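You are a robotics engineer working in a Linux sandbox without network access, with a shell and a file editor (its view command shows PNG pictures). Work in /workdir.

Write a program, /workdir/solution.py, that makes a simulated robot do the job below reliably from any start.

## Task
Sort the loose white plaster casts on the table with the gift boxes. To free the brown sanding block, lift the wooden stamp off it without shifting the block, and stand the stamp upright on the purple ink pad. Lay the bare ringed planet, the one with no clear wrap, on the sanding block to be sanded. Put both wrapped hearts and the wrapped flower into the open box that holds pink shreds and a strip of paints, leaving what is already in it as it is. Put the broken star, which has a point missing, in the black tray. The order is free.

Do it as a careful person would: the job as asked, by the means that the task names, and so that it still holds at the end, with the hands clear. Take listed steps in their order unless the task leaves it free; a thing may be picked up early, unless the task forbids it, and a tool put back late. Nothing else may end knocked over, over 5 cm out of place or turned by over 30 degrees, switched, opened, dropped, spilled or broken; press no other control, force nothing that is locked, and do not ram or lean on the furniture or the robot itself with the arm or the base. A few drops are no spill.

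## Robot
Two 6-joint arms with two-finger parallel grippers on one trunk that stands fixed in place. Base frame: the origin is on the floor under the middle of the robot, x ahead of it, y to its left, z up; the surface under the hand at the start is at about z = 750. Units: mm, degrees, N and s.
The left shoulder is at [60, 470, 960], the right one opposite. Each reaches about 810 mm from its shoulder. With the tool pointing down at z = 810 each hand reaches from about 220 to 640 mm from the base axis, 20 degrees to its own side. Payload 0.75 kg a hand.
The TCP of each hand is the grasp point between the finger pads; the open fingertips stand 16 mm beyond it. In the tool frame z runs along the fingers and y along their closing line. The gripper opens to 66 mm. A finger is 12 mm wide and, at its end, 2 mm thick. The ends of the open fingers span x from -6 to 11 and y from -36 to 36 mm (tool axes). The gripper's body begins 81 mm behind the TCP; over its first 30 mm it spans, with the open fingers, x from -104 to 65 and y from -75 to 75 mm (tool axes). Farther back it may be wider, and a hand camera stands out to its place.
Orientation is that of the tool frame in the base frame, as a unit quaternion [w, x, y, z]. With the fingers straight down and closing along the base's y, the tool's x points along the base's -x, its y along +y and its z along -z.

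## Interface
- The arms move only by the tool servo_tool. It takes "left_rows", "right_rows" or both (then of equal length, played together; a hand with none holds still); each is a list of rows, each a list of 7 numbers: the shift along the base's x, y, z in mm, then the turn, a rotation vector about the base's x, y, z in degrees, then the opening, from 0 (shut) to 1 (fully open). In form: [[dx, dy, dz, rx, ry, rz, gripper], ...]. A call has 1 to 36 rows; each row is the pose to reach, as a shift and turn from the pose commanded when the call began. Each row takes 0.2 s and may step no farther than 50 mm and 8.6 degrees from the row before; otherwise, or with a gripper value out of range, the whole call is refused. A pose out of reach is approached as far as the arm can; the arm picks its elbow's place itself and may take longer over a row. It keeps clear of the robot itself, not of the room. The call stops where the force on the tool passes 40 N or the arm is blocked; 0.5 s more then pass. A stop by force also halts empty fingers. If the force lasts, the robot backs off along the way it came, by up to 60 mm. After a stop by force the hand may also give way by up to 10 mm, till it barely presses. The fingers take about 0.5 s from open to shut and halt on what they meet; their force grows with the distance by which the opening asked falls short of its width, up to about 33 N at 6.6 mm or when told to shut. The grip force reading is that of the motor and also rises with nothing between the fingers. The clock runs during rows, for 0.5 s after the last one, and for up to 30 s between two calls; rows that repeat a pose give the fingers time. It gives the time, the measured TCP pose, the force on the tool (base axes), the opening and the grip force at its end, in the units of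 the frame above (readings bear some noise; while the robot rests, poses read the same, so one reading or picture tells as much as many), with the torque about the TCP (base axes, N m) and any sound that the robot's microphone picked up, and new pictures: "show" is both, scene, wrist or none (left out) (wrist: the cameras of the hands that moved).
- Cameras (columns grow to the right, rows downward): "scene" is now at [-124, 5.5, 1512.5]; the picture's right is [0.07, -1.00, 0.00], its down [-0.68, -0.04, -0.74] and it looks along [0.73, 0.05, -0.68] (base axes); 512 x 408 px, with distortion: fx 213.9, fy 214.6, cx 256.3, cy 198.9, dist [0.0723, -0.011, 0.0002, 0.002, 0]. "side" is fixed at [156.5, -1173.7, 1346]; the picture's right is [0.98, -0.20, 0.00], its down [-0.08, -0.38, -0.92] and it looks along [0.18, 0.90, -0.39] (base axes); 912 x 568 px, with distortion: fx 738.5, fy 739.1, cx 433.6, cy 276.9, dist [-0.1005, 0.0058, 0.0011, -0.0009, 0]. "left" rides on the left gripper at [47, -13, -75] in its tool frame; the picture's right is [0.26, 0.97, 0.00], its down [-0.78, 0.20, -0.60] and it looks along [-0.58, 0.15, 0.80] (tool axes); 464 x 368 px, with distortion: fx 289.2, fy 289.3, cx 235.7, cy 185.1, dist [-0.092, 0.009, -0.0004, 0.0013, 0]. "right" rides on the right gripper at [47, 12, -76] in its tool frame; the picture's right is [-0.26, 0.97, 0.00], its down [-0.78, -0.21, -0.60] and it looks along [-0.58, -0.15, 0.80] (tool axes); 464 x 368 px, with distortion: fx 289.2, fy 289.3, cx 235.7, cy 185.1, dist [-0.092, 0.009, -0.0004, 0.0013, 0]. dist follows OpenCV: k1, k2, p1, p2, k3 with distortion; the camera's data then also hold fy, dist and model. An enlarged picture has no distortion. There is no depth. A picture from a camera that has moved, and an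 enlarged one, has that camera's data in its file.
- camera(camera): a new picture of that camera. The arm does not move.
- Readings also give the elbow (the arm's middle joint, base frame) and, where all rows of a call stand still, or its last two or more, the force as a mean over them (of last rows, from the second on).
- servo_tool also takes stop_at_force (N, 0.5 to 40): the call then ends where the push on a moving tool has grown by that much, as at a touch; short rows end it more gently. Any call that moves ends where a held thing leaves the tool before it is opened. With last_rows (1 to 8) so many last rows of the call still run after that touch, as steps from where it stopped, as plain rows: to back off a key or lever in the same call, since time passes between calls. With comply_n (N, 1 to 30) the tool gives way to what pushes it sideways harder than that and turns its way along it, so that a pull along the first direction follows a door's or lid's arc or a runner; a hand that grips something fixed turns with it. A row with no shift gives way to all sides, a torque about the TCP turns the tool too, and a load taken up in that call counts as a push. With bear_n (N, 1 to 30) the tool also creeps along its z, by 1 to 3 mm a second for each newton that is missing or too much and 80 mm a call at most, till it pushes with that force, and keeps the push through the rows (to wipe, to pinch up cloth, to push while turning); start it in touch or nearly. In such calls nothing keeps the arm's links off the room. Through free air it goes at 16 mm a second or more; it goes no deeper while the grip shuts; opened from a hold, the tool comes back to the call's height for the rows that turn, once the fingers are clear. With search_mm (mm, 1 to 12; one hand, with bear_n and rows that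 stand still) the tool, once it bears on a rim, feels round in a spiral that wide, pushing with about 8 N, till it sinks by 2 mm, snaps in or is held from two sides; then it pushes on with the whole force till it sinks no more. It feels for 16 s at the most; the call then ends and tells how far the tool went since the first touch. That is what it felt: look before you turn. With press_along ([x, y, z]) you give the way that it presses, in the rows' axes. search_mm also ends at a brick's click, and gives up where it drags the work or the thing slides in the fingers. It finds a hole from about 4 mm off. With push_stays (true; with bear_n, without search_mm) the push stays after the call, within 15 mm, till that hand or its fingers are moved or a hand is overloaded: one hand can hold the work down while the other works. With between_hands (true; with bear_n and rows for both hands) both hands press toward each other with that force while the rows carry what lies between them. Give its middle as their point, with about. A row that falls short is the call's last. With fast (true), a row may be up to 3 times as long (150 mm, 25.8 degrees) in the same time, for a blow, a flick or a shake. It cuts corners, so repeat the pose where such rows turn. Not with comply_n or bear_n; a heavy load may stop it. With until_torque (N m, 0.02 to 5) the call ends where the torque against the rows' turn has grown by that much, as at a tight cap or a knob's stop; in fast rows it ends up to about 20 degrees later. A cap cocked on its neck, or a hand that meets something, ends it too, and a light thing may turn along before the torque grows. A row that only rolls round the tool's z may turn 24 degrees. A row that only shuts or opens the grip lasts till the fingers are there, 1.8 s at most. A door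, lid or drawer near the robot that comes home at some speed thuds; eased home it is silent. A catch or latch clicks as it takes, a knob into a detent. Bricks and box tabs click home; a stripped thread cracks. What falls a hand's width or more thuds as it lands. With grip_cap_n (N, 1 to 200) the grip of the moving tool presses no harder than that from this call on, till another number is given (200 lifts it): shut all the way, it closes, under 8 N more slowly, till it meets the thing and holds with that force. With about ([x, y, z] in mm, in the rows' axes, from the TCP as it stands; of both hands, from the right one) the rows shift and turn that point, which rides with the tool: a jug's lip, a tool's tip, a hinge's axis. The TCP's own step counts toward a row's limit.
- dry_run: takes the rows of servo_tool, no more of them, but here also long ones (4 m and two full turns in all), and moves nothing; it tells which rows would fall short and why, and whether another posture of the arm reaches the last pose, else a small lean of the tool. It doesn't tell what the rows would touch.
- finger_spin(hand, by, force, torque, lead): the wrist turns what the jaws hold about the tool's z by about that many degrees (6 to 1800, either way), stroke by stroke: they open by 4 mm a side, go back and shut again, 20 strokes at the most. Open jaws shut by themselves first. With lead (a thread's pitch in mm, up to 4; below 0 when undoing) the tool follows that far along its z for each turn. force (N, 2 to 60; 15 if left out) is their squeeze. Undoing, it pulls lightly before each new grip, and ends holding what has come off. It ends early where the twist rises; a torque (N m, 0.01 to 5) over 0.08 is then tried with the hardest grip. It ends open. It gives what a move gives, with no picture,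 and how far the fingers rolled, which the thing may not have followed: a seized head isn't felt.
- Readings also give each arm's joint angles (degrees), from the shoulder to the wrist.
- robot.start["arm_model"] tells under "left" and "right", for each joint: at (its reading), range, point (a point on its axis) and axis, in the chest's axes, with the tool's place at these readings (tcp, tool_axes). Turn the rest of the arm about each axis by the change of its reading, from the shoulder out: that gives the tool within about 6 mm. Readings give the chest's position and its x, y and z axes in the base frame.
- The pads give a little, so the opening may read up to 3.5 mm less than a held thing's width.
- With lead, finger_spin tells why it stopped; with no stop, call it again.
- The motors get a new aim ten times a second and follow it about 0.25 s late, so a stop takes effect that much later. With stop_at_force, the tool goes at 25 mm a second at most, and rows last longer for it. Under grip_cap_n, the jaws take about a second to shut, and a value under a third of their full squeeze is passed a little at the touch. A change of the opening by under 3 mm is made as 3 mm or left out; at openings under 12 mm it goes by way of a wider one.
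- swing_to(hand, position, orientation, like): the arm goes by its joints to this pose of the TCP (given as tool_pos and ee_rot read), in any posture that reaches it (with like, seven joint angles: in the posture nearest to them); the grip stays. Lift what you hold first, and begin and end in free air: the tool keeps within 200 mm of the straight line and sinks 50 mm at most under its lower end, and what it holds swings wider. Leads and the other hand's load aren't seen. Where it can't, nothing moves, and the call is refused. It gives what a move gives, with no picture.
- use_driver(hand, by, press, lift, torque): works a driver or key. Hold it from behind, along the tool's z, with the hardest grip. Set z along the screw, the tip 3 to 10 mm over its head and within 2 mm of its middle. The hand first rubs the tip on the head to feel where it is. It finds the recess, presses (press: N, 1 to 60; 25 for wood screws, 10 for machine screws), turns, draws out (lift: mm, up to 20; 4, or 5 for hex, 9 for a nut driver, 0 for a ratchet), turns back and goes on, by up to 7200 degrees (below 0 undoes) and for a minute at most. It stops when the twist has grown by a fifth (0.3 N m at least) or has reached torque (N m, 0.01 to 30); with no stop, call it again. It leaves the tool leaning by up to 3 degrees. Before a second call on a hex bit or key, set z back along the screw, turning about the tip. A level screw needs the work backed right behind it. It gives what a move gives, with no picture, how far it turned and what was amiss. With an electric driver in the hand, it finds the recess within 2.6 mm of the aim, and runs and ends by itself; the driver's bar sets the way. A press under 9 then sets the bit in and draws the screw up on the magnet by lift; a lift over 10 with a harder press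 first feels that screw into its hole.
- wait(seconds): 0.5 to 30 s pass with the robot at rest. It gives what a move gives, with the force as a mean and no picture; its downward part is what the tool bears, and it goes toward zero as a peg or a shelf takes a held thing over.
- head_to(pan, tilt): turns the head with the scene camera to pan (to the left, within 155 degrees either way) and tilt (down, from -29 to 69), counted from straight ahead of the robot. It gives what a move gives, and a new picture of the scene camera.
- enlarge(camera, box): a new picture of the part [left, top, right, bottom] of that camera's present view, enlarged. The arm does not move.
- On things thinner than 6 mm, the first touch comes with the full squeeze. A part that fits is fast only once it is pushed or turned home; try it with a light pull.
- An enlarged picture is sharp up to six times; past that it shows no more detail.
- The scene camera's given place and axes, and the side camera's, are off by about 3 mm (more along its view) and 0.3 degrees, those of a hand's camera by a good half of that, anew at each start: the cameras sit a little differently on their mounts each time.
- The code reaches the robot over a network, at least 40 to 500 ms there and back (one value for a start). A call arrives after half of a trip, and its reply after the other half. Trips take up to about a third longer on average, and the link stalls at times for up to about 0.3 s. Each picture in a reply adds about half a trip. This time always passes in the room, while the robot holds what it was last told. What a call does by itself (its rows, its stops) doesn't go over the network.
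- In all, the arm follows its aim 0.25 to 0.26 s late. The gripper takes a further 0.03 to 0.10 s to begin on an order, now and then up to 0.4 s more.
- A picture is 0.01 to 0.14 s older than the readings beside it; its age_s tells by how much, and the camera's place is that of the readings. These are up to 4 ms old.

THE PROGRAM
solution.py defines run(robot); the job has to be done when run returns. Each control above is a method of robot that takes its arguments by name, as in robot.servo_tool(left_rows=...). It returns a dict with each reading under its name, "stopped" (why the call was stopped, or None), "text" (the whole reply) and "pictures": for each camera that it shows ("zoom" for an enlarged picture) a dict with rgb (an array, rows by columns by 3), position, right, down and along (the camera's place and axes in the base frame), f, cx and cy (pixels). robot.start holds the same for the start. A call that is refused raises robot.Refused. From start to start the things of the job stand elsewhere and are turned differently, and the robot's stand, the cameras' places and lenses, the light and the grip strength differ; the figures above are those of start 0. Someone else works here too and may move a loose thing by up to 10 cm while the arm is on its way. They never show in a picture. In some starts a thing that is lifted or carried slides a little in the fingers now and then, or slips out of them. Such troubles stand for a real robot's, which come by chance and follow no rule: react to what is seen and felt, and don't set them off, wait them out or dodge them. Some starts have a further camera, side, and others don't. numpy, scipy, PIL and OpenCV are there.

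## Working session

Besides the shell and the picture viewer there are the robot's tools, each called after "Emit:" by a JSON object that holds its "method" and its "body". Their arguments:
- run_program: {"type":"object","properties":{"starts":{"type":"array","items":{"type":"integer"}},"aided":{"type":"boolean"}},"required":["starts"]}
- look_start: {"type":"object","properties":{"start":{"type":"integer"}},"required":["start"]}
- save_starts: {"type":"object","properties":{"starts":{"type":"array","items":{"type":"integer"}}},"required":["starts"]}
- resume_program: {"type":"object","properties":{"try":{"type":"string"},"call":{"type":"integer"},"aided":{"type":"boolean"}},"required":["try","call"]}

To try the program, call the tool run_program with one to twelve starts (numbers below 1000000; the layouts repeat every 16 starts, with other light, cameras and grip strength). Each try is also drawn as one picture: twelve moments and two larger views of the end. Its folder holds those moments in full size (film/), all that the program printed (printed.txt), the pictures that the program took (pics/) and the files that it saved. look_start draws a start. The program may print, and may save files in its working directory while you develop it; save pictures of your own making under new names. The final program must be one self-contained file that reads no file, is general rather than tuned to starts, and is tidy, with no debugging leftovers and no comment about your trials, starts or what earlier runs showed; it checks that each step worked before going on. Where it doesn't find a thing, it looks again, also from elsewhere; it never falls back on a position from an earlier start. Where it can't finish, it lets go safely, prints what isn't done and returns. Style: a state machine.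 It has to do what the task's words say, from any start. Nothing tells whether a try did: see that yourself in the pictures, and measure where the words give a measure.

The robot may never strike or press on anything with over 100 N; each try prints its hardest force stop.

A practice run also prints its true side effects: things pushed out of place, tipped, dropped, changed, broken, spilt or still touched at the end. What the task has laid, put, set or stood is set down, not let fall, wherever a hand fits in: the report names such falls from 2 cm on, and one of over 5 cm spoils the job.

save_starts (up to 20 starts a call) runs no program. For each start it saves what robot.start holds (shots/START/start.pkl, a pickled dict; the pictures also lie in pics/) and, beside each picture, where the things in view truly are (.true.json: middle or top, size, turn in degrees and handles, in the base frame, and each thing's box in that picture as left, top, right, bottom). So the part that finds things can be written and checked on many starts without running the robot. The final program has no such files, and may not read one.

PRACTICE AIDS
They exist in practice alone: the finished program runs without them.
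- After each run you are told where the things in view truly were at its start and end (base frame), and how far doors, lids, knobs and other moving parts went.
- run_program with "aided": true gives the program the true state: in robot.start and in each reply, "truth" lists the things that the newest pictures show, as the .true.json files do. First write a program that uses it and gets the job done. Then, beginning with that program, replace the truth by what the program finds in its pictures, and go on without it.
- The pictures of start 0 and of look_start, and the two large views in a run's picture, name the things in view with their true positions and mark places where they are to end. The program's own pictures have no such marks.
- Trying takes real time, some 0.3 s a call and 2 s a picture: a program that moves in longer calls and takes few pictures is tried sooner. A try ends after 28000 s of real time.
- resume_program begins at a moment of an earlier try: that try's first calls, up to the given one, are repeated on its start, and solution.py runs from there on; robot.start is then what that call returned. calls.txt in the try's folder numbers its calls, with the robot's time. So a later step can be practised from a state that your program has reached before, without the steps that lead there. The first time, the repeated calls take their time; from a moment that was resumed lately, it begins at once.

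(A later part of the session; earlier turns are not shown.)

```bash
cd /workdir; ls; ls src; wc -l src/*; ls -d */ | tail -30
```

```text
V13.pkl
an1.py
an2.py
an3.py
an4.py
an5.py
an6.py
build.py
cal.pkl
dbg.py
debug.txt
dev.py
devlib.py
endv.py
exp1.py
exp2.py
exp3.py
exp4.py
m1.py
m2.py
m3.py
mont.py
pf.py
pics
reg0.py
runs
shots
solution.py
src
src_018
start0
sub.py
t1.py
t10.py
t11.py
t12.py
t13.py
t14.py
t15.py
t16.py
t17.py
t18.py
t19.py
t2.py
t20.py
t21.py
t22.py
t23.py
t24.py
t25.py
t26.py
t27.py
t28.py
t29.py
t3.py
t30.py
t31.py
t32.py
t33.py
t34.py
t35.py
t36.py
t37.py
t38.py
t39.py
t4.py
t40.py
t5.py
t6.py
t7.py
t8.py
t9.py
tab.py
tr.py
v
x1.py
x2.py
x3.py
x4.py
x5.py
a_base.py
b_kin.py
c_survey.py
d_things.py
e_find.py
f_arm.py
g_plan.py
h_job.py
z_debug.py
  152 src/a_base.py
   51 src/b_kin.py
   80 src/c_survey.py
  172 src/d_things.py
  252 src/e_find.py
  297 src/f_arm.py
  315 src/g_plan.py
  350 src/h_job.py
  112 src/z_debug.py
 1781 total
pics/
runs/
shots/
src/
src_018/
start0/
v/
```

```bash
cd /workdir; cat dbg.py; cat pf.py; cat mont.py; cat endv.py; cat dev.py
```

```text
import sys,re
# compact debug view: scene lines show only what changed
for run in sys.argv[1:]:
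    print('==',run); last={}
    for l in open(f'/workdir/runs/{run}/debug.txt'):
        l=l.rstrip()
        if l.startswith('scene:'):
            cur={}
            for t in l[7:].split('; '):
                w=t.split(); n=w[0]
                if n=='heart': n+='S' if float(w[3])>770 else 'T'
                if n in cur: n+='2'
                cur[n]=(t,[float(v) for v in w[1:4]],float(w[5][1:]))
            ch=[cur[n][0] for n in cur if n not in last or max(abs(a-b) for a,b in zip(cur[n][1],last[n][1]))>2.5]
            gone=[n for n in last if n not in cur]
            print('scene:','; '.join(ch),'GONE '+','.join(gone) if gone else ''); last=cur
        elif l.startswith('[carry'): continue
        else:
            l=re.sub(r"(left|right) joints allow[^|]*\| ",'',l); l=re.sub(r' +',' ',l)
            print(l[:210])
from dev import *
def picfile(run,call):
    """file of the wrist picture taken in this call"""
    L=log(run); cams=[(c,o['camera']) for c,n,o,r in L if n=='camera' and o['camera']!='scene']
    fs=[f for f in sorted(glob.glob(f'runs/{run}/pics/*.png')) if f.endswith(('left.png','right.png')) and '/000_' not in f]
    return dict(zip([c for c,_ in cams],fs))[call]
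if __name__=='__main__':
    print(*[picfile(sys.argv[1],int(c)) for c in sys.argv[2:]])
import sys,cv2,numpy as np
def mont(files,out,cols=3,w=None,labels=True):
    ims=[cv2.imread(f) if isinstance(f,str) else f for f in files]
    if w is None: w=ims[0].shape[1]
    ims=[cv2.resize(i,(w,int(round(i.shape[0]*w/i.shape[1]))),interpolation=cv2.INTER_CUBIC if w>i.shape[1] else cv2.INTER_AREA) for i in ims]
    h=max(i.shape[0] for i in ims)
    rows=(len(ims)+cols-1)//cols
    M=np.zeros((rows*h,cols*w,3),np.uint8)
    for k,i in enumerate(ims):
        M[k//cols*h:k//cols*h+i.shape[0],k%cols*w:k%cols*w+w]=i
        if labels and isinstance(files[k],str): cv2.putText(M,files[k][-26:-4],(k%cols*w+3,k//cols*h+14),0,0.45,(0,255,255),1)
    cv2.imwrite(out,M)
if __name__=='__main__':
    mont(sys.argv[4:],sys.argv[1],int(sys.argv[2]),int(sys.argv[3]))
from dev import *
load(g=globals())
ims=[]
for run in sys.argv[1:]:
    fs=sorted(glob.glob(f'runs/{run}/survey*.pkl'))
    v=view_of(globals(),fs[-1])
    l=[l for l in open(f'runs/{run}/debug.txt') if l.startswith('scene:')][0].split()
    c=np.array([float(l[2]),float(l[3])])
    ch=Chart.of(v,c+[-60,-640],c+[230,140],TABLE_Z+30)
    im=cv2.resize(show(ch.rgb)[::-1,::-1],None,fx=1.0,fy=1.0,interpolation=cv2.INTER_CUBIC); cv2.putText(im,run,(2,12),0,0.5,(0,255,0)); ims.append(im)
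if len(ims)%2: ims.append(ims[0]*0)
cv2.imwrite('v/end.png',np.vstack([np.hstack(ims[i:i+2]) for i in range(0,len(ims),2)]))
import glob,pickle,sys,os,json,time
def load(*parts,g=None):
    g={} if g is None else g
    for f in sorted(glob.glob('/workdir/src/*.py')):
        if not parts or os.path.basename(f)[0] in parts: exec(compile(open(f).read(),f,'exec'),g)
    return g
def surveys(g):
    import numpy as np
    out={}
    for f in ['runs/003_start0','runs/004_start13']+sorted(glob.glob('runs/005_start*')):
        if not os.path.exists(f+'/log.pkl'): continue
        D=pickle.load(open(f+'/log.pkl','rb')); s=int(f.split('start')[1])
        out[s]=g['stitch']([g['View'].of(z) for z in D['Z']],*g['WORK_AREA'])
    return out
def truth(s):
    T={}
    for f in glob.glob(f'/workdir/shots/{s%16}/pics/*.true.json'):
        for t in json.load(open(f))['things']: T[(t['name'],tuple(t.get('centre',t.get('top'))))]=t
    return [(k[0],k[1],t.get('yaw')) for k,t in sorted(T.items())]
def show(rgb): 
    import numpy as np
    return np.clip(np.nan_to_num(rgb),0,255).astype(np.uint8)[...,::-1]
def view_of(g,f):
    import numpy as np
    rgb,at,axes,focal,centre=pickle.load(open(f,'rb'))
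    return g['View'](rgb.astype(np.float32),g['Pose'](at,axes),focal,centre,np.zeros(5))
def log(run):
    out=[]
    with open(f'/workdir/runs/{run}/log.pkl','rb') as f:
        while True:
            try: out.append(pickle.load(f))
            except EOFError: return out
```

```bash
cd /workdir; cat src/a_base.py src/b_kin.py src/c_survey.py src/d_things.py
```

```text
"""Sorts plaster casts on a table with two soft, roughly calibrated arms.

The head camera maps the table and finds the things by their outlines. Each
hand learns where it truly is by matching its own pictures to that map. Every
grasp and carry is planned against a model of the hand and of what stands
around it. A state machine (class Job) runs the steps and checks each of them.

Units are mm and degrees, in the robot's base frame unless noted.
"""
import contextlib
import itertools
import re
from dataclasses import dataclass, field, replace

import cv2
import numpy as np
from scipy.spatial.transform import Rotation

TABLE_Z = 750.0
UP = np.array([0.0, 0.0, 1.0])


# --------------------------------------------------------------------------
# Geometry
# --------------------------------------------------------------------------

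def turn_about(axis, degrees):
    """Rotation matrices about the x (0), y (1) or z (2) axis."""
    angle = np.radians(degrees)
    i, j = (axis + 1) % 3, (axis + 2) % 3
    out = np.zeros(np.shape(angle) + (3, 3))
    out[..., axis, axis] = 1.0
    out[..., i, i] = out[..., j, j] = np.cos(angle)
    out[..., j, i] = np.sin(angle)
    out[..., i, j] = -np.sin(angle)
    return out


def from_vector(degrees):
    return Rotation.from_rotvec(degrees, degrees=True).as_matrix()


def to_vector(matrix):
    return Rotation.from_matrix(matrix).as_rotvec(degrees=True)


def wrap(degrees, period=360.0):
    return (degrees + period / 2) % period - period / 2


def unit(vectors):
    return vectors / (np.linalg.norm(vectors, axis=-1, keepdims=True) + 1e-9)


@dataclass(frozen=True)
class Pose:
    """A place and an orientation (its columns are the frame's axes)."""
    at: np.ndarray
    axes: np.ndarray

    @staticmethod
    def level(x, y, z, yaw):
        return Pose(np.array([x, y, z], float), turn_about(2, yaw))

    @property
    def yaw(self):
        return float(np.degrees(np.arctan2(self.axes[1, 0], self.axes[0, 0])))

    def __matmul__(self, other):
        return Pose(self.at + self.axes @ other.at, self.axes @ other.axes)

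    def inverse(self):
        return Pose(-self.axes.T @ self.at, self.axes.T)

    def to_base(self, points):
        return np.asarray(points, float) @ self.axes.T + self.at

    def to_local(self, points):
        return (np.asarray(points, float) - self.at) @ self.axes

    def shifted(self, shift):
        return Pose(self.at + shift, self.axes)

    def nudged(self, step):
        """Shifted by step[:3] and turned by the rotation vector step[3:]."""
        return Pose(self.at + step[:3], from_vector(step[3:]) @ self.axes)

    def step_to(self, other):
        return np.r_[other.at - self.at, to_vector(other.axes @ self.axes.T)]

    def line_to(self, other, mm=10.0, degrees=4.0):
        """Evenly spaced poses up to the other one, without this one."""
        step = self.step_to(other)
        count = int(np.ceil(max(np.linalg.norm(step[:3]) / mm, np.linalg.norm(step[3:]) / degrees, 1)))
        return [self.nudged(step * k / count) for k in range(1, count + 1)]


@dataclass(frozen=True)
class View:
    """A picture with its camera; the pose's axes are right, down and along."""
    rgb: np.ndarray
    pose: Pose
    focal: np.ndarray
    centre: np.ndarray
    dist: np.ndarray

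    @staticmethod
    def of(picture):
        axes = np.stack([picture["right"], picture["down"], picture["along"]], axis=1)
        return View(picture["rgb"],
                    Pose(np.array(picture["position"], float), Rotation.from_matrix(axes).as_matrix()),
                    np.array([picture["f"], picture.get("fy", picture["f"])]),
                    np.array([picture["cx"], picture["cy"]]),
                    np.array(picture.get("dist", np.zeros(5)), float))

    def project(self, points):
        """Pixels of points; those far outside the field of view get -9999."""
        local = self.pose.to_local(points)
        depth = np.maximum(local[..., 2], 1e-3)
        x, y = local[..., 0] / depth, local[..., 1] / depth
        r2 = x * x + y * y
        k1, k2, p1, p2 = self.dist[:4]
        scale = 1 + k1 * r2 + k2 * r2 * r2
        bent = np.stack([x * scale + 2 * p1 * x * y + p2 * (r2 + 2 * x * x),
                         y * scale + p1 * (r2 + 2 * y * y) + 2 * p2 * x * y], axis=-1)
        return np.where(r2[..., None] < 2.5, bent * self.focal + self.centre, -9999.0)

    def shows(self, pixels, border=2):
        height, width = self.rgb.shape[:2]
        return ((pixels >= border) & (pixels < [width - border, height - border])).all(axis=-1)


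def sample(image, pixels):
    """The image's values at an array of pixels, interpolated."""
    flat = np.asarray(pixels, np.float32).reshape(-1, 2)
    grid = np.pad(flat, ((0, -len(flat) % 512), (0, 0))).reshape(-1, 512, 2)
    values = cv2.remap(image, grid, None, cv2.INTER_LINEAR, borderMode=cv2.BORDER_REPLICATE)
    return values.reshape((-1,) + image.shape[2:])[:len(flat)].reshape(np.shape(pixels)[:-1] + image.shape[2:])


def blur(image, sigma):
    return cv2.GaussianBlur(image, (0, 0), sigma)


def disc(radius):
    return cv2.getStructuringElement(cv2.MORPH_ELLIPSE, (2 * radius + 1, 2 * radius + 1))


class Trouble(Exception):
    """A step didn't go as planned; the job looks again and tries anew."""


# --------------------------------------------------------------------------
# Arm kinematics: waist, shoulder, elbow, forearm roll, wrist pitch, hand spin
# --------------------------------------------------------------------------

UPPER_ARM, ELBOW_BEND, FOREARM, WRIST_TO_TCP = 305.85, 11.22, 300.0, 200.0
SHOULDERS = {"left": np.array([60.0, 470.0, 960.0]), "right": np.array([60.0, -470.0, 960.0])}
JOINT_LOW = np.array([-175.0, -104.0, 2.0, -175.0, -105.0, -175.0])
JOINT_HIGH = np.array([175.0, 70.0, 178.0, 175.0, 126.0, 175.0])
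WRIST_TO_TOOL = turn_about(1, 90.0)


def chain(side, joints):
    """Elbow, wrist, TCP and tool axes for an array of joint angles."""
    q = np.asarray(joints, float)
    waist = turn_about(2, q[..., 0])
    elbow = SHOULDERS[side] + (waist @ turn_about(1, q[..., 1] + ELBOW_BEND))[..., 2] * UPPER_ARM
    forearm = waist @ turn_about(1, q[..., 1] + q[..., 2] - 90.0)
    wrist = elbow + forearm[..., 0] * FOREARM
    axes = forearm @ turn_about(0, q[..., 3]) @ turn_about(1, q[..., 4]) @ turn_about(0, q[..., 5]) @ WRIST_TO_TOOL
    return elbow, wrist, wrist + axes[..., 2] * WRIST_TO_TCP, axes


def forward(side, joints):
    return Pose(*chain(side, joints)[2:])


def inverse(side, at, axes):
    """Joint angles (elbow up, wrist bent down) for arrays of poses; NaN beyond reach."""
    wrist = at - axes[..., 2] * WRIST_TO_TCP - SHOULDERS[side]
    waist = np.degrees(np.arctan2(wrist[..., 1], wrist[..., 0]))
    out, height = np.hypot(wrist[..., 0], wrist[..., 1]), wrist[..., 2]
    span = np.hypot(out, height)
    cosine = (UPPER_ARM ** 2 + span ** 2 - FOREARM ** 2) / (2 * UPPER_ARM * span)
    rise = np.arctan2(height, out) + np.arccos(np.where(np.abs(cosine) < 1, cosine, np.nan))
    slope = np.degrees(np.arctan2(height - UPPER_ARM * np.sin(rise), out - UPPER_ARM * np.cos(rise)))
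    shoulder = 90.0 - np.degrees(rise) - ELBOW_BEND
    rest = np.swapaxes(turn_about(2, waist) @ turn_about(1, -slope), -1, -2) @ axes @ WRIST_TO_TOOL.T
    return np.stack([waist, shoulder, 90.0 - slope - shoulder,
                     np.degrees(np.arctan2(rest[..., 1, 0], -rest[..., 2, 0])),
                     np.degrees(np.arccos(np.clip(rest[..., 0, 0], -1, 1))),
                     np.degrees(np.arctan2(rest[..., 0, 1], rest[..., 0, 2]))], axis=-1)


def hand_axes(yaw, lean=0.0):
    """Tool axes: fingers down, leaned about their closing line, then turned.

    At yaw 0 the fingers close along y and a positive lean tips the hand toward the robot.
    """
    return turn_about(2, yaw) @ turn_about(1, 180.0 - lean)


# --------------------------------------------------------------------------
# The head camera's survey of the table
# --------------------------------------------------------------------------

HEAD_TILT = 55.0
SURVEY_FOCAL = 1100.0
WOOD = np.array([78.0, 55.0, 42.0])
WORK_AREA = (np.array([200.0, -700.0]), np.array([700.0, 700.0]))


def stitch(tiles, low, high):
    """One picture, without distortion, of a part of the table, from enlarged tiles."""
    frame = View(None, tiles[0].pose, np.full(2, SURVEY_FOCAL), np.zeros(2), np.zeros(5))
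    corners = frame.project(list(itertools.product(*zip([*low, TABLE_Z], [*high, TABLE_Z + 120]))))
    centre = -np.floor(corners.min(axis=0))
    width, height = (corners.max(axis=0) + centre).astype(int)
    total, weight = np.zeros((height, width, 3), np.float32), np.zeros((height, width, 1), np.float32)
    for tile in tiles:
        scale = SURVEY_FOCAL / tile.focal
        matrix = np.c_[np.diag(scale), centre - scale * tile.centre]
        inner = np.pad(np.ones(np.subtract(tile.rgb.shape[:2], 4), np.uint8), 2)
        share = cv2.warpAffine(cv2.distanceTransform(inner, cv2.DIST_L1, 3), matrix, (width, height))[..., None] ** 2
        total += share * cv2.warpAffine(tile.rgb, matrix, (width, height), flags=cv2.INTER_CUBIC)
        weight += share
    picture = np.where(weight > 0, total / np.maximum(weight, 1e-9), np.nan)
    return replace(frame, rgb=balanced(picture), centre=centre)


def balanced(rgb):
    """The picture with its colours scaled so that the table's wood has its usual colour."""
    red, green, blue = np.moveaxis(np.log(rgb + 2), -1, 0)
    wood = (np.abs(red - green - 0.38) < 0.14) & (np.abs(green - blue - 0.25) < 0.25) & (red > 3.6)
    return np.float32(rgb * (WOOD - 2) / np.median(rgb[wood], axis=0) if wood.any() else rgb)


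def survey(robot, low, high):
    """A sharp view of the table between two corners; what it doesn't cover is NaN."""
    head = View.of(robot.camera(camera="scene")["pictures"]["scene"])
    size = np.array(head.rgb.shape[1::-1])
    half = size / 2 * head.focal / SURVEY_FOCAL
    xs, ys = np.meshgrid(np.linspace(low[0], high[0], 5), np.linspace(low[1], high[1], 9))
    pixels = np.clip(head.project(np.stack([xs, ys, np.full(xs.shape, TABLE_Z)], axis=-1)), 0, size).reshape(-1, 2)
    first, last = pixels.min(axis=0), pixels.max(axis=0)
    counts = np.ceil((last - first) / (1.9 * half)).astype(int)
    tiles = []
    for index in itertools.product(*map(range, counts)):
        middle = np.clip((first + last) / 2 + (index - (counts - 1) / 2) * 1.9 * half, half, size - half)
        box = np.round(np.r_[middle - half, middle + half]).astype(int).tolist()
        tiles.append(View.of(robot.enlarge(camera="scene", box=box)["pictures"]["zoom"]))
    return stitch(tiles, low, high)


@dataclass(frozen=True)
class Chart:
    """A view redrawn on a level plane, one pixel a millimetre; rows run along x."""
    rgb: np.ndarray
    seen: np.ndarray
    corner: np.ndarray
    eye: np.ndarray

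    @staticmethod
    def of(view, low, high, z):
        corner = np.array([*np.floor(low), z], float)
        rows, columns = np.mgrid[:int(high[0] - low[0]), :int(high[1] - low[1])]
        pixels = view.project(corner + np.stack([rows, columns, 0 * rows], axis=-1))
        rgb = sample(view.rgb.astype(np.float32), pixels)
        seen = view.shows(pixels) & np.isfinite(rgb).all(axis=-1)
        return Chart(np.where(seen[..., None], rgb, np.float32(0)), seen, corner, view.pose.at)

    def pixels(self, points):
        """Column and row at which points of any height appear."""
        rays = np.asarray(points, float) - self.eye
        flat = self.eye + rays * ((self.corner[2] - self.eye[2]) / rays[..., 2:])
        return (flat - self.corner)[..., 1::-1]

    def points(self, pixels, z):
        """The points at height z that appear at these columns and rows."""
        pixels = np.asarray(pixels, float)
        rays = self.corner + np.stack([pixels[..., 1], pixels[..., 0], 0 * pixels[..., 0]], axis=-1) - self.eye
        return self.eye + rays * ((z - self.eye[2]) / rays[..., 2:])
# --------------------------------------------------------------------------
# What the things look like and how they can be held
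# --------------------------------------------------------------------------

def ring(radius, count=36):
    """A closed outline; the radius is a number or a function of the angle in radians."""
    angles = np.linspace(0, 2 * np.pi, count, endpoint=False)
    return np.stack([np.cos(angles), np.sin(angles)], axis=1) * np.c_[radius(angles) if callable(radius) else radius]


def oblong(length, width, corner=2.0):
    arc = ring(corner, 16) @ turn_about(2, 11.25)[:2, :2].T
    return arc + np.sign(arc) * [length / 2 - corner, width / 2 - corner]


def mirrored(half):
    return np.array(half + [(-x, y) for x, y in reversed(half) if x], float)


def layers(outline, profile):
    """Level slices through a body, from an outline and its (height, scale) profile."""
    heights, scales = np.transpose(profile)
    levels = np.linspace(heights[0], heights[-1], int(np.ceil((heights[-1] - heights[0]) / 2)) + 1)
    return [np.c_[outline * np.interp(z, heights, scales), np.full(len(outline), z)] for z in levels]


@dataclass(frozen=True)
class Solid:
    """A box whose upright edges are rounded."""
    pose: Pose
    half: np.ndarray
    rounding: float = 0.0

    @staticmethod
    def upright(frame, x, y, half_x, half_y, rounding, bottom, top):
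        middle = frame @ Pose.level(x, y, (bottom + top) / 2, 0)
        return Solid(middle, np.array([half_x, half_y, (top - bottom) / 2]), rounding)

    def distance(self, points):
        """From the points to the surface; below zero inside."""
        beyond = np.abs(self.pose.to_local(points)) - self.half + [self.rounding, self.rounding, 0]
        x, y, z = np.moveaxis(beyond, -1, 0)
        flat = np.hypot(np.maximum(x, 0), np.maximum(y, 0)) + np.minimum(np.maximum(x, y), 0) - self.rounding
        return np.hypot(np.maximum(flat, 0), np.maximum(z, 0)) + np.minimum(np.maximum(flat, z), 0)

    def outlines(self):
        outline = oblong(*2 * self.half[:2], max(self.rounding, 0.1))
        return [self.pose.to_base(points) for points in layers(outline, [(-self.half[2], 1.0), (self.half[2], 1.0)])]


@dataclass(frozen=True)
class Grip:
    """A way to hold a thing, in its own frame."""
    at: tuple           # the point midway between the two contacts
    across: float       # direction of the closing line
    width: float
    opening: float
    depth: float = 12.0  # where along the tool's z the pads touch
    cost: float = 0.0

    def hand(self, flip, lean):
        """The hand's pose; at any lean its fingertips come equally low."""
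        axes = hand_axes(self.across - 90 + flip, lean)
        rise = 6 * abs(axes[2, 0]) - (17 - self.depth) * (1 + axes[2, 2])
        return Pose(self.at + rise * UP - axes @ [2.5, 0, self.depth], axes)


@dataclass(frozen=True, eq=False)
class Kind:
    name: str
    colour: str         # a key of colour_shares
    slices: list        # the part of it that shows in that colour
    period: float       # the turn after which it looks the same
    core: float         # radius of a disc that its colour about fills
    solids: list        # x, y, half length, half width, rounding, bottom, top
    grips: list = field(default_factory=list)
    forks: list = field(default_factory=list)   # places of the parted fingers from which they can push it along

    @property
    def height(self):
        return max(solid[-1] for solid in self.solids)


WRAPPED = [(1, 1.0), (12, 1.0), (16, 0.86), (19, 0.6)]
HEART = Kind("heart", "plaster",
             layers(mirrored([(0, -28.5), (6, -23), (19, -10), (27, -1), (30.5, 6), (31, 12), (29, 19), (24, 24.5),
                              (17, 27), (9, 26), (0, 22.5)]), WRAPPED), 360, 20,
             [(15, 11, 17, 17, 17, 0, 20), (-15, 11, 17, 17, 17, 0, 20), (0, -1, 20, 20, 20, 0, 20),
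              (0, -20, 8, 8, 8, 0, 18)],
             [Grip((7 * side, 3, 5), 90 - side * (46 + off), 55, 66, cost=abs(off) / 2)
              for side in (-1, 1) for off in (-7, 0, 7)])
FLOWER = Kind("flower", "plaster", layers(ring(lambda a: 27.4 + 1.7 * np.cos(6 * a), 72), WRAPPED), 60, 20,
              [(0, 0, 29, 29, 29, 0, 20)], [Grip((0, 0, 5), across, 53, 66) for across in (30, 90, 150)])
STAR = Kind("broken star", "plaster",
            layers(np.array([(0, -15.7), (22.3, -26.5), (19.3, -2), (36.5, 15), (28, 17.5), (16.7, 13.5), (6.3, 19),
                             (-3.7, 15), (-14.2, 18.7), (-25.7, 15.5), (-37, 16), (-19.7, -2), (-22.7, -26.5)]),
                   [(2, 1.0), (10, 1.0), (15, 0.84), (18, 0.6)]), 360, 20,
            [(0, -3, 21, 22, 3, 0, 18), (0, 12, 36, 7, 5, 0, 16)],
            [Grip((0, -4, 5), 90, 43, 62)])
PLANET = Kind("planet", "plaster",
              layers(ring(22.7), [(7, 1.0), (13, 1.0), (17, 0.85), (20, 0.6)])
              + layers(ring(1.0) * [38, 11.5], [(7, 1.0), (11, 1.0), (14, 0.85)]), 180, 20,
              [(0, 0, 23, 23, 23, 0, 20), (0, 0, 38, 8, 8, 0, 14)],
              [Grip((0, 0, 5), across, 46, 62) for across in (90, 76, 104)],
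              [Grip((0, side * y, 5), across, 54, 66, cost=17 - y + abs(across) / 3)
               for side in (-1, 1) for y in (13, 15, 17) for across in (-6, 0, 6)])
STAMP = Kind("stamp", "smooth tan",
             layers(oblong(59, 29), [(25, 1.0)])
             + layers(ring(1.0), [(26, 7), (42, 5.5), (52, 10.5), (62, 13.5), (70, 12.5), (78, 9.3)]), 180, 10,
             [(0, 0, 30.5, 15.5, 1, 0, 25), (0, 0, 15, 15, 15, 25, 78)],
             [Grip((0, 0, 65), across, 27, 60, -3) for across in range(0, 180, 15)])
BLOCK = Kind("sanding block", "tan", layers(oblong(109, 62, 3), [(31, 1.0)]), 180, 42, [(0, 0, 55, 31, 3, 0, 31)])
PAD = Kind("ink pad", "purple", layers(oblong(87, 55), [(14, 1.0)]), 180, 34, [(0, 0, 47, 32, 2, 0, 14.5)])
SPONGE = Kind("sponge", "green", layers(oblong(94, 66, 6), [(32, 1.0)]), 180, 44, [(0, 0, 47, 33, 5, 0, 32)])
TRAY = Kind("black tray", "black", layers(oblong(148, 104, 11), [(23, 1.0)]), 180, 55,
            [(0, side * 48, 74, 4, 0, 0, 24) for side in (-1, 1)]
            + [(side * 70, 0, 4, 52, 0, 0, 24) for side in (-1, 1)])
BOX = Kind("open box", "paints", layers(oblong(108, 222), [(0, 1.0), (55, 1.0)]), 360, 0,
           [(side * 52, 0, 2, 111, 0, 0, 56) for side in (-1, 1)]
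           + [(0, side * 107, 54, 4, 0, 0, 56) for side in (-1, 1)]
           + [(0, 0, 52, 105, 0, 0, 38), (27, 0, 14, 86, 10, 0, 50)])
CASTS = (HEART, FLOWER, STAR, PLANET)
TRAY_FLOOR = 4.0
BOX_SLOTS = (-63.0, 63.0, 0.0)      # places along the box for one cast each
BOX_FILL = 40.0                     # height of what already lies there
PAINT_POTS = {"pink": -71.0, "orange": -42.5, "grass": -14.0, "yellow": 14.5, "blue": 72.0}
PAINT_ROW, PAINT_TOP = 26.5, 50.0


def lid_of(box):
    """The open lid with its side flaps and tuck flap, from the pose of the box."""
    lid = box @ Pose(np.array([54.0, 0.0, 55.0]), turn_about(1, 25.0))
    return ([Solid.upright(lid, 0, 0, 2, 108, 0, 0, 108), Solid.upright(box, 97, 0, 4, 108, 0, 150, 203)]
            + [Solid.upright(lid, -18, side * 112, 18, 5, 0, 12, 100) for side in (-1, 1)]
            + [Solid.upright(box, 76, side * 111, 22, 4, 0, 150, 198) for side in (-1, 1)])


def stacks_behind(box):
    """The stacked gift boxes against which the open box stands."""
    frame = Pose.level(*box.at, 0.0)
    return [Solid.upright(frame, 330, 190, 228, 300, 0, 0, 228), Solid.upright(frame, 330, -230, 225, 125, 0, 0, 172),
            Solid.upright(frame, 200, 422, 122, 58, 0, 168, 228), Solid.upright(frame, 200, 307, 104, 58, 0, 168, 228)]


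def is_on_table(point, box, margin=0.0):
    """Whether the point lies that far inside the edge of the table that the open box stands on."""
    x, y, _ = point - box.at
    return x > margin - 40 and margin - 775 < y < 520 - 4 * margin


def before_table(box, mm=70.0):
    """What lies that far or farther before the middle of the open box, which stands at the table's edge."""
    return Solid.upright(Pose.level(*box.at, 0.0), -mm - 120, 0, 120, 1000, 0, 0, 2)


@dataclass(frozen=True, eq=False)
class Thing:
    """A thing where it was seen; its frame lies under its middle."""
    kind: Kind
    pose: Pose
    score: float = 1.0

    def outlines(self):
        return [self.pose.to_base(points) for points in self.kind.slices]

    def solids(self):
        return [Solid.upright(self.pose, *solid) for solid in self.kind.solids]

    def covers(self, point, margin=0.0):
        """Whether the point lies over the thing, that far inside its edge."""
        half = np.abs(np.concatenate(self.kind.slices)[:, :2]).max(axis=0)
        return bool((np.abs(self.pose.to_local(point)[:2]) < half - margin).all())
```

```bash
cd /workdir; cat src/e_find.py
```

```text
# --------------------------------------------------------------------------
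# Finding things by colour and outline
# --------------------------------------------------------------------------

SEEN = 0.4      # the least score of a match
SURE = 0.5      # and of a cast that may lie anywhere, since other white things resemble it


def ramp(values, zero, one):
    return np.clip((values - zero) / (one - zero), 0, 1)


def disc_mean(image, radius):
    return cv2.filter2D(image, -1, np.float32(disc(radius) / disc(radius).sum()))


def colour_shares(chart):
    """How far each pixel has each colour, from 0 to 1."""
    red, green, blue = np.moveaxis(np.log(blur(chart.rgb, 0.6) + 2), -1, 0)
    warm, yellow = red - green, green - blue
    rough = ramp(np.abs(green - cv2.medianBlur(green, 5)), 0, 0.05)
    smooth = ramp(blur(rough, 1.6), 0.5, 0.3)
    shares = {
        "plaster": ramp(blue, 3.85, 4.95) * ramp(red - blue, 0.55, 0.3),
        "tan": ramp(warm, 0.06, 0.13) * ramp(yellow, 0.17, 0.27) * ramp(blur(green, 1.2), 4.2, 4.55),
        "smooth tan": ramp(warm, 0.06, 0.15) * ramp(yellow - warm, -0.04, 0.04) * ramp(green, 3.5, 3.9) * smooth,
        "bright tan": ramp(warm, 0.06, 0.15) * ramp(yellow, 0.17, 0.27) * ramp(green, 4.2, 4.5) * smooth,
        "purple": ramp(-yellow, 0.15, 0.33) * ramp(warm, 0.03, 0.14) * ramp(green, 4.7, 4.4),
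        "green": ramp(-warm, 0.15, 0.35) * ramp(yellow, 0.05, 0.2),
        "black": ramp(red - blue, 0.42, 0.14) * ramp(green, 4.6, 4.1),
        "pink": ramp(warm, 0.55, 0.7) * ramp(-yellow, 0.4, 0.55),
        "orange": ramp(warm, 0.45, 0.6) * ramp(yellow, 0.7, 0.9) * ramp(red, 4.6, 4.9),
        "grass": ramp(-warm, 0.8, 1.0) * ramp(yellow, 0.2, 0.35),
        "yellow": ramp(warm, 0.3, 0.2) * ramp(yellow, 0.8, 1.1) * ramp(green, 4.6, 4.9),
        "blue": ramp(-yellow, 0.45, 0.6) * ramp(-warm, 0.6, 0.9),
        "rough": rough,
        "glare": ramp(np.minimum(np.minimum(red, green), blue), 4.3, 4.9),
    }
    return {name: (share * chart.seen).astype(np.float32) for name, share in shares.items()}


def silhouette(chart, outlines, shape, offset=0.0, scale=1):
    mask = np.zeros(shape, np.uint8)
    for points in outlines:
        pixels = np.clip((chart.pixels(points) - offset) * scale, -3e4, 3e4)
        cv2.fillPoly(mask, [np.round(pixels * 16).astype(np.int32)], 1, shift=4)
    return mask


def best_of(things, least):
    return max((thing for thing in things if thing.score >= least), key=lambda thing: thing.score, default=None)


class Finder:
    """Looks for things in one chart."""

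    def __init__(self, chart, least_shown=0.7):
        self.chart = chart
        self.least_shown = least_shown      # an outline of which a smaller share is in view scores less
        self.shares = colour_shares(chart)
        self.clear = chart.seen.astype(np.float32)
        self.free = self.clear.copy()

    def mask(self, solids):
        outlines = [outline for solid in solids for outline in solid.outlines()]
        return cv2.dilate(silhouette(self.chart, outlines, self.clear.shape), disc(1)) > 0

    def skip(self, solids):
        """From now on, looks for nothing on these bodies."""
        self.free[self.mask(solids)] = 0

    def hide(self, things):
        """Takes these things, and no others, to hide the edges of what is looked for."""
        self.clear = np.float32(self.chart.seen & ~self.mask(solid for thing in things for solid in thing.solids()))

    def spots(self, colour, radius, least, count):
        """The pixels round which a disc is filled best by the colour."""
        share = self.shares[colour] * self.free
        if colour == "plaster":
            share = cv2.morphologyEx(share, cv2.MORPH_OPEN, disc(4))
        fill = disc_mean(share, int(radius))
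        fill += 0.2 * blur(fill, radius / 2)
        found = []
        while len(found) < count and fill.max() > least:
            found.append(cv2.minMaxLoc(fill)[3])
            cv2.circle(fill, found[-1], int(2.2 * radius), 0, -1)
        return np.array(found, float).reshape(-1, 2)

    def edge(self, thing):
        """Pixels along the thing's silhouette and the outward directions there."""
        outlines = thing.outlines()
        pixels = self.chart.pixels(np.concatenate(outlines))
        corner = pixels.min(axis=0) - 3
        mask = silhouette(self.chart, outlines, (np.ptp(pixels, axis=0)[::-1] * 2 + 14).astype(int), corner, 2)
        contours, _ = cv2.findContours(mask, cv2.RETR_EXTERNAL, cv2.CHAIN_APPROX_NONE)
        loops = [contour[:, 0] / 2 + corner for contour in contours]
        line = np.concatenate(loops)
        along = unit(np.concatenate([np.roll(loop, -4, axis=0) - np.roll(loop, 4, axis=0) for loop in loops]))
        keep = np.linspace(0, len(line), 90, endpoint=False).astype(int)
        return line[keep], along[keep, ::-1] * [-1, 1]

    def match(self, thing, reach, step):
        """The thing shifted to where its silhouette meets the most contrast."""
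        line, outward = self.edge(thing)
        steps = np.arange(-reach, reach + 1e-6, step)
        shifts = np.stack(np.meshgrid(steps, steps), axis=-1).reshape(-1, 1, 2)
        share, depth = self.shares[thing.kind.colour], 1.0 + step / 2
        inside, outside = line - depth * outward + shifts, line + depth * outward + shifts
        known = sample(self.clear, outside)
        contrast = np.tanh(2.5 * (sample(share, inside) - sample(share, outside)))
        scores = (contrast * known).sum(axis=1) / np.maximum(known.sum(axis=1), self.least_shown * len(line))
        best = np.argmax(scores - 0.002 * np.linalg.norm(shifts[:, 0], axis=1))
        middle = thing.pose.at + UP * thing.kind.slices[len(thing.kind.slices) // 2][0, 2]
        moved = self.chart.points(self.chart.pixels(middle) + shifts[best, 0], middle[2]) - middle
        return Thing(thing.kind, thing.pose.shifted(moved), float(scores[best]))

    def fit(self, thing, reach, swing):
        """The best match within a reach (mm) and a swing (degrees) of the thing."""
        for step, turn in ((2.0, 8.0), (1.0, 3.0), (0.5, 1.0)):
            turns = np.arange(-np.floor(swing / turn), np.floor(swing / turn) + 1) * turn
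            thing = max((self.match(replace(thing, pose=thing.pose.nudged([0, 0, 0, 0, 0, by])), reach, step)
                         for by in turns), key=lambda found: found.score)
            reach, swing = 1.5 * step, 0.75 * turn
        return thing

    def fit_at(self, kind, pixel, z, rise, reach):
        """The best match of a kind standing at height z, of which a spot that much higher was seen."""
        x, y, _ = self.chart.points(pixel, z + rise)
        return self.fit(Thing(kind, Pose.level(x, y, z, 0.0)), reach, kind.period / 2)

    def unless_lace(self, cast):
        """The cast, scoring less if its inside has the fine pattern of lace."""
        inside = cv2.erode(silhouette(self.chart, cast.outlines(), self.clear.shape), disc(3))
        return replace(cast, score=cast.score - 0.15 * ramp(cv2.mean(self.shares["rough"], inside)[0], 0.36, 0.5))

    def pot_radius(self):
        return round(10.5 * (self.chart.eye[2] - self.chart.corner[2]) / (self.chart.eye[2] - TABLE_Z - PAINT_TOP))

    def pots(self):
        """The spots that look like paint pots: their places along the strip, and where they are seen."""
        return [(along, self.chart.points(pixel, TABLE_Z + PAINT_TOP)[:2])
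                for colour, along in PAINT_POTS.items() for pixel in self.spots(colour, self.pot_radius(), 0.55, 3)]

    def refit_box(self, box):
        """The box shifted to where its paint pots put it; it scores nothing if those that should show don't."""
        expected = {along: box.pose.to_base([PAINT_ROW, along, PAINT_TOP]) for along in PAINT_POTS.values()}
        shifts = [at - expected[along][:2] for along, at in self.pots()]
        shifts = [shift for shift in shifts if np.linalg.norm(shift) < 20]
        if shifts:
            return Thing(BOX, box.pose.shifted([*np.median(shifts, axis=0), 0]))
        shown = sample(cv2.erode(self.clear, disc(14)), self.chart.pixels(list(expected.values())))
        return replace(box, score=float(shown.sum() < 1.5))

    def whiteness(self, box):
        """How much of each slot of the box is filled by plain white plaster."""
        plain = self.shares["plaster"] * ramp(blur(self.shares["rough"], 1.6), 0.55, 0.35)
        pixels = self.chart.pixels(box.pose.to_base([[-10, slot, BOX_FILL + 15] for slot in BOX_SLOTS]))
        return dict(zip(BOX_SLOTS, sample(disc_mean(plain, 22), pixels)))

    def box(self):
        """The open box, told by the row of paint pots in it, some of whose lids may glare."""
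        fills = {along: disc_mean(np.maximum(self.shares[colour], 0.8 * self.shares["glare"]), self.pot_radius())
                 for colour, along in PAINT_POTS.items()}
        yaws, boxes = np.arange(-45, 45, 0.25), []
        directions = turn_about(2, yaws)[..., 1]
        for first, at in self.pots():
            rows = {along: [*at, TABLE_Z + PAINT_TOP] + directions * (along - first) for along in fills}
            scores = np.mean([sample(fills[along], self.chart.pixels(rows[along])) for along in fills], axis=0)
            pose = Pose.level(*at, TABLE_Z, yaws[scores.argmax()]) @ Pose.level(-PAINT_ROW, -first, 0, 0)
            boxes.append(Thing(BOX, pose, float(scores.max())))
        return best_of(boxes, 0.45)


@dataclass
class Scene:
    """What one survey showed."""
    stacks: list
    things: list
    whiteness: dict

    def all(self, kind):
        return [thing for thing in self.things if thing.kind is kind]

    def one(self, kind):
        return next(iter(self.all(kind)), None)

    def add(self, thing):
        if thing:
            self.things.append(thing)

    def has_one_like(self, thing):
        """Whether a thing of that kind, or for a cast any cast, already lies in about that place."""
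        return any(np.linalg.norm(thing.pose.at - other.pose.at) < 35 for other in self.things
                   if other.kind is thing.kind or {other.kind, thing.kind} <= set(CASTS))

    def replaced(self, thing, new):
        return replace(self, things=[new if other is thing else other for other in self.things])

    def support(self, point):
        """The thing that a cast or the stamp at this point stands on; None for the table."""
        return next((thing for thing in self.things
                     if thing.kind in (BLOCK, PAD, SPONGE, TRAY) and thing.covers(point)), None)

    def is_soft(self, point):
        return any(sponge.covers(point) for sponge in self.all(SPONGE))

    def floor(self, point):
        support = self.support(point)
        return TABLE_Z + (0.0 if support is None else TRAY_FLOOR if support.kind is TRAY else support.kind.height)

    def screens(self, z):
        """The things that may hide the edges of one that stands at height z."""
        return [thing for thing in self.things if thing.kind is BOX or thing.kind in (BLOCK, SPONGE) and z == TABLE_Z]

    def solids(self, without=None):
        solids = self.stacks + [solid for thing in self.things if thing is not without for solid in thing.solids()]
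        return solids + [solid for box in self.all(BOX) for solid in lid_of(box.pose)]


def standing_at(finder, scene, kinds, pixel, rise, reach):
    """Matches of the kinds on each support on which they could show at that pixel."""
    for z in {scene.floor(finder.chart.points(pixel, TABLE_Z + height + rise)) for height in (0, 15, 31)}:
        finder.hide(scene.screens(z))
        matches = (finder.fit_at(kind, pixel, z, rise, reach) for kind in kinds)
        yield from (thing for thing in matches if scene.floor(thing.pose.at) == z)


def read_scene(chart, earlier, wanted, phantoms):
    """The things in a chart, no more of a kind than wanted, or None without the box."""
    finder = Finder(chart)
    box, known = finder.box(), earlier and earlier.one(BOX)
    if known and (box is None or np.linalg.norm(box.pose.at - known.pose.at) < 3):
        box = known
    if box is None:
        return None
    scene = Scene(earlier.stacks if earlier else stacks_behind(box.pose), [box], finder.whiteness(box))
    finder.skip(box.solids() + [before_table(box.pose)] + [solid for thing in phantoms for solid in thing.solids()])
    knobs = finder.spots("bright tan", STAMP.core, 0.5, 8)
    finder.skip(scene.stacks + lid_of(box.pose)[:1])
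    for kind in (BLOCK, PAD, SPONGE, TRAY):
        spots = finder.spots(kind.colour, kind.core, 0.3, 4)
        fits = [finder.fit_at(kind, pixel, TABLE_Z, kind.height, 20) for pixel in spots]
        stayed = [finder.match(thing, 1.5, 0.5) for thing in (earlier.all(kind) if earlier else [])]
        scene.add(best_of(fits + [replace(thing, score=thing.score + 0.08) for thing in stayed], SEEN))
    scene.add(best_of((stamp for pixel in knobs for stamp in standing_at(finder, scene, [STAMP], pixel, 68, 12)), SEEN))
    casts = [best_of(map(finder.unless_lace, standing_at(finder, scene, CASTS, pixel, 10, 12)), SURE)
             for pixel in finder.spots("plaster", 20, 0.65, 22)]
    for cast in sorted(filter(None, casts), key=lambda cast: -cast.score):
        is_wanted = len(scene.all(cast.kind)) < wanted[cast.kind]
        if is_wanted and is_on_table(cast.pose.at, box.pose) and not scene.has_one_like(cast):
            scene.add(cast)
    return scene
```

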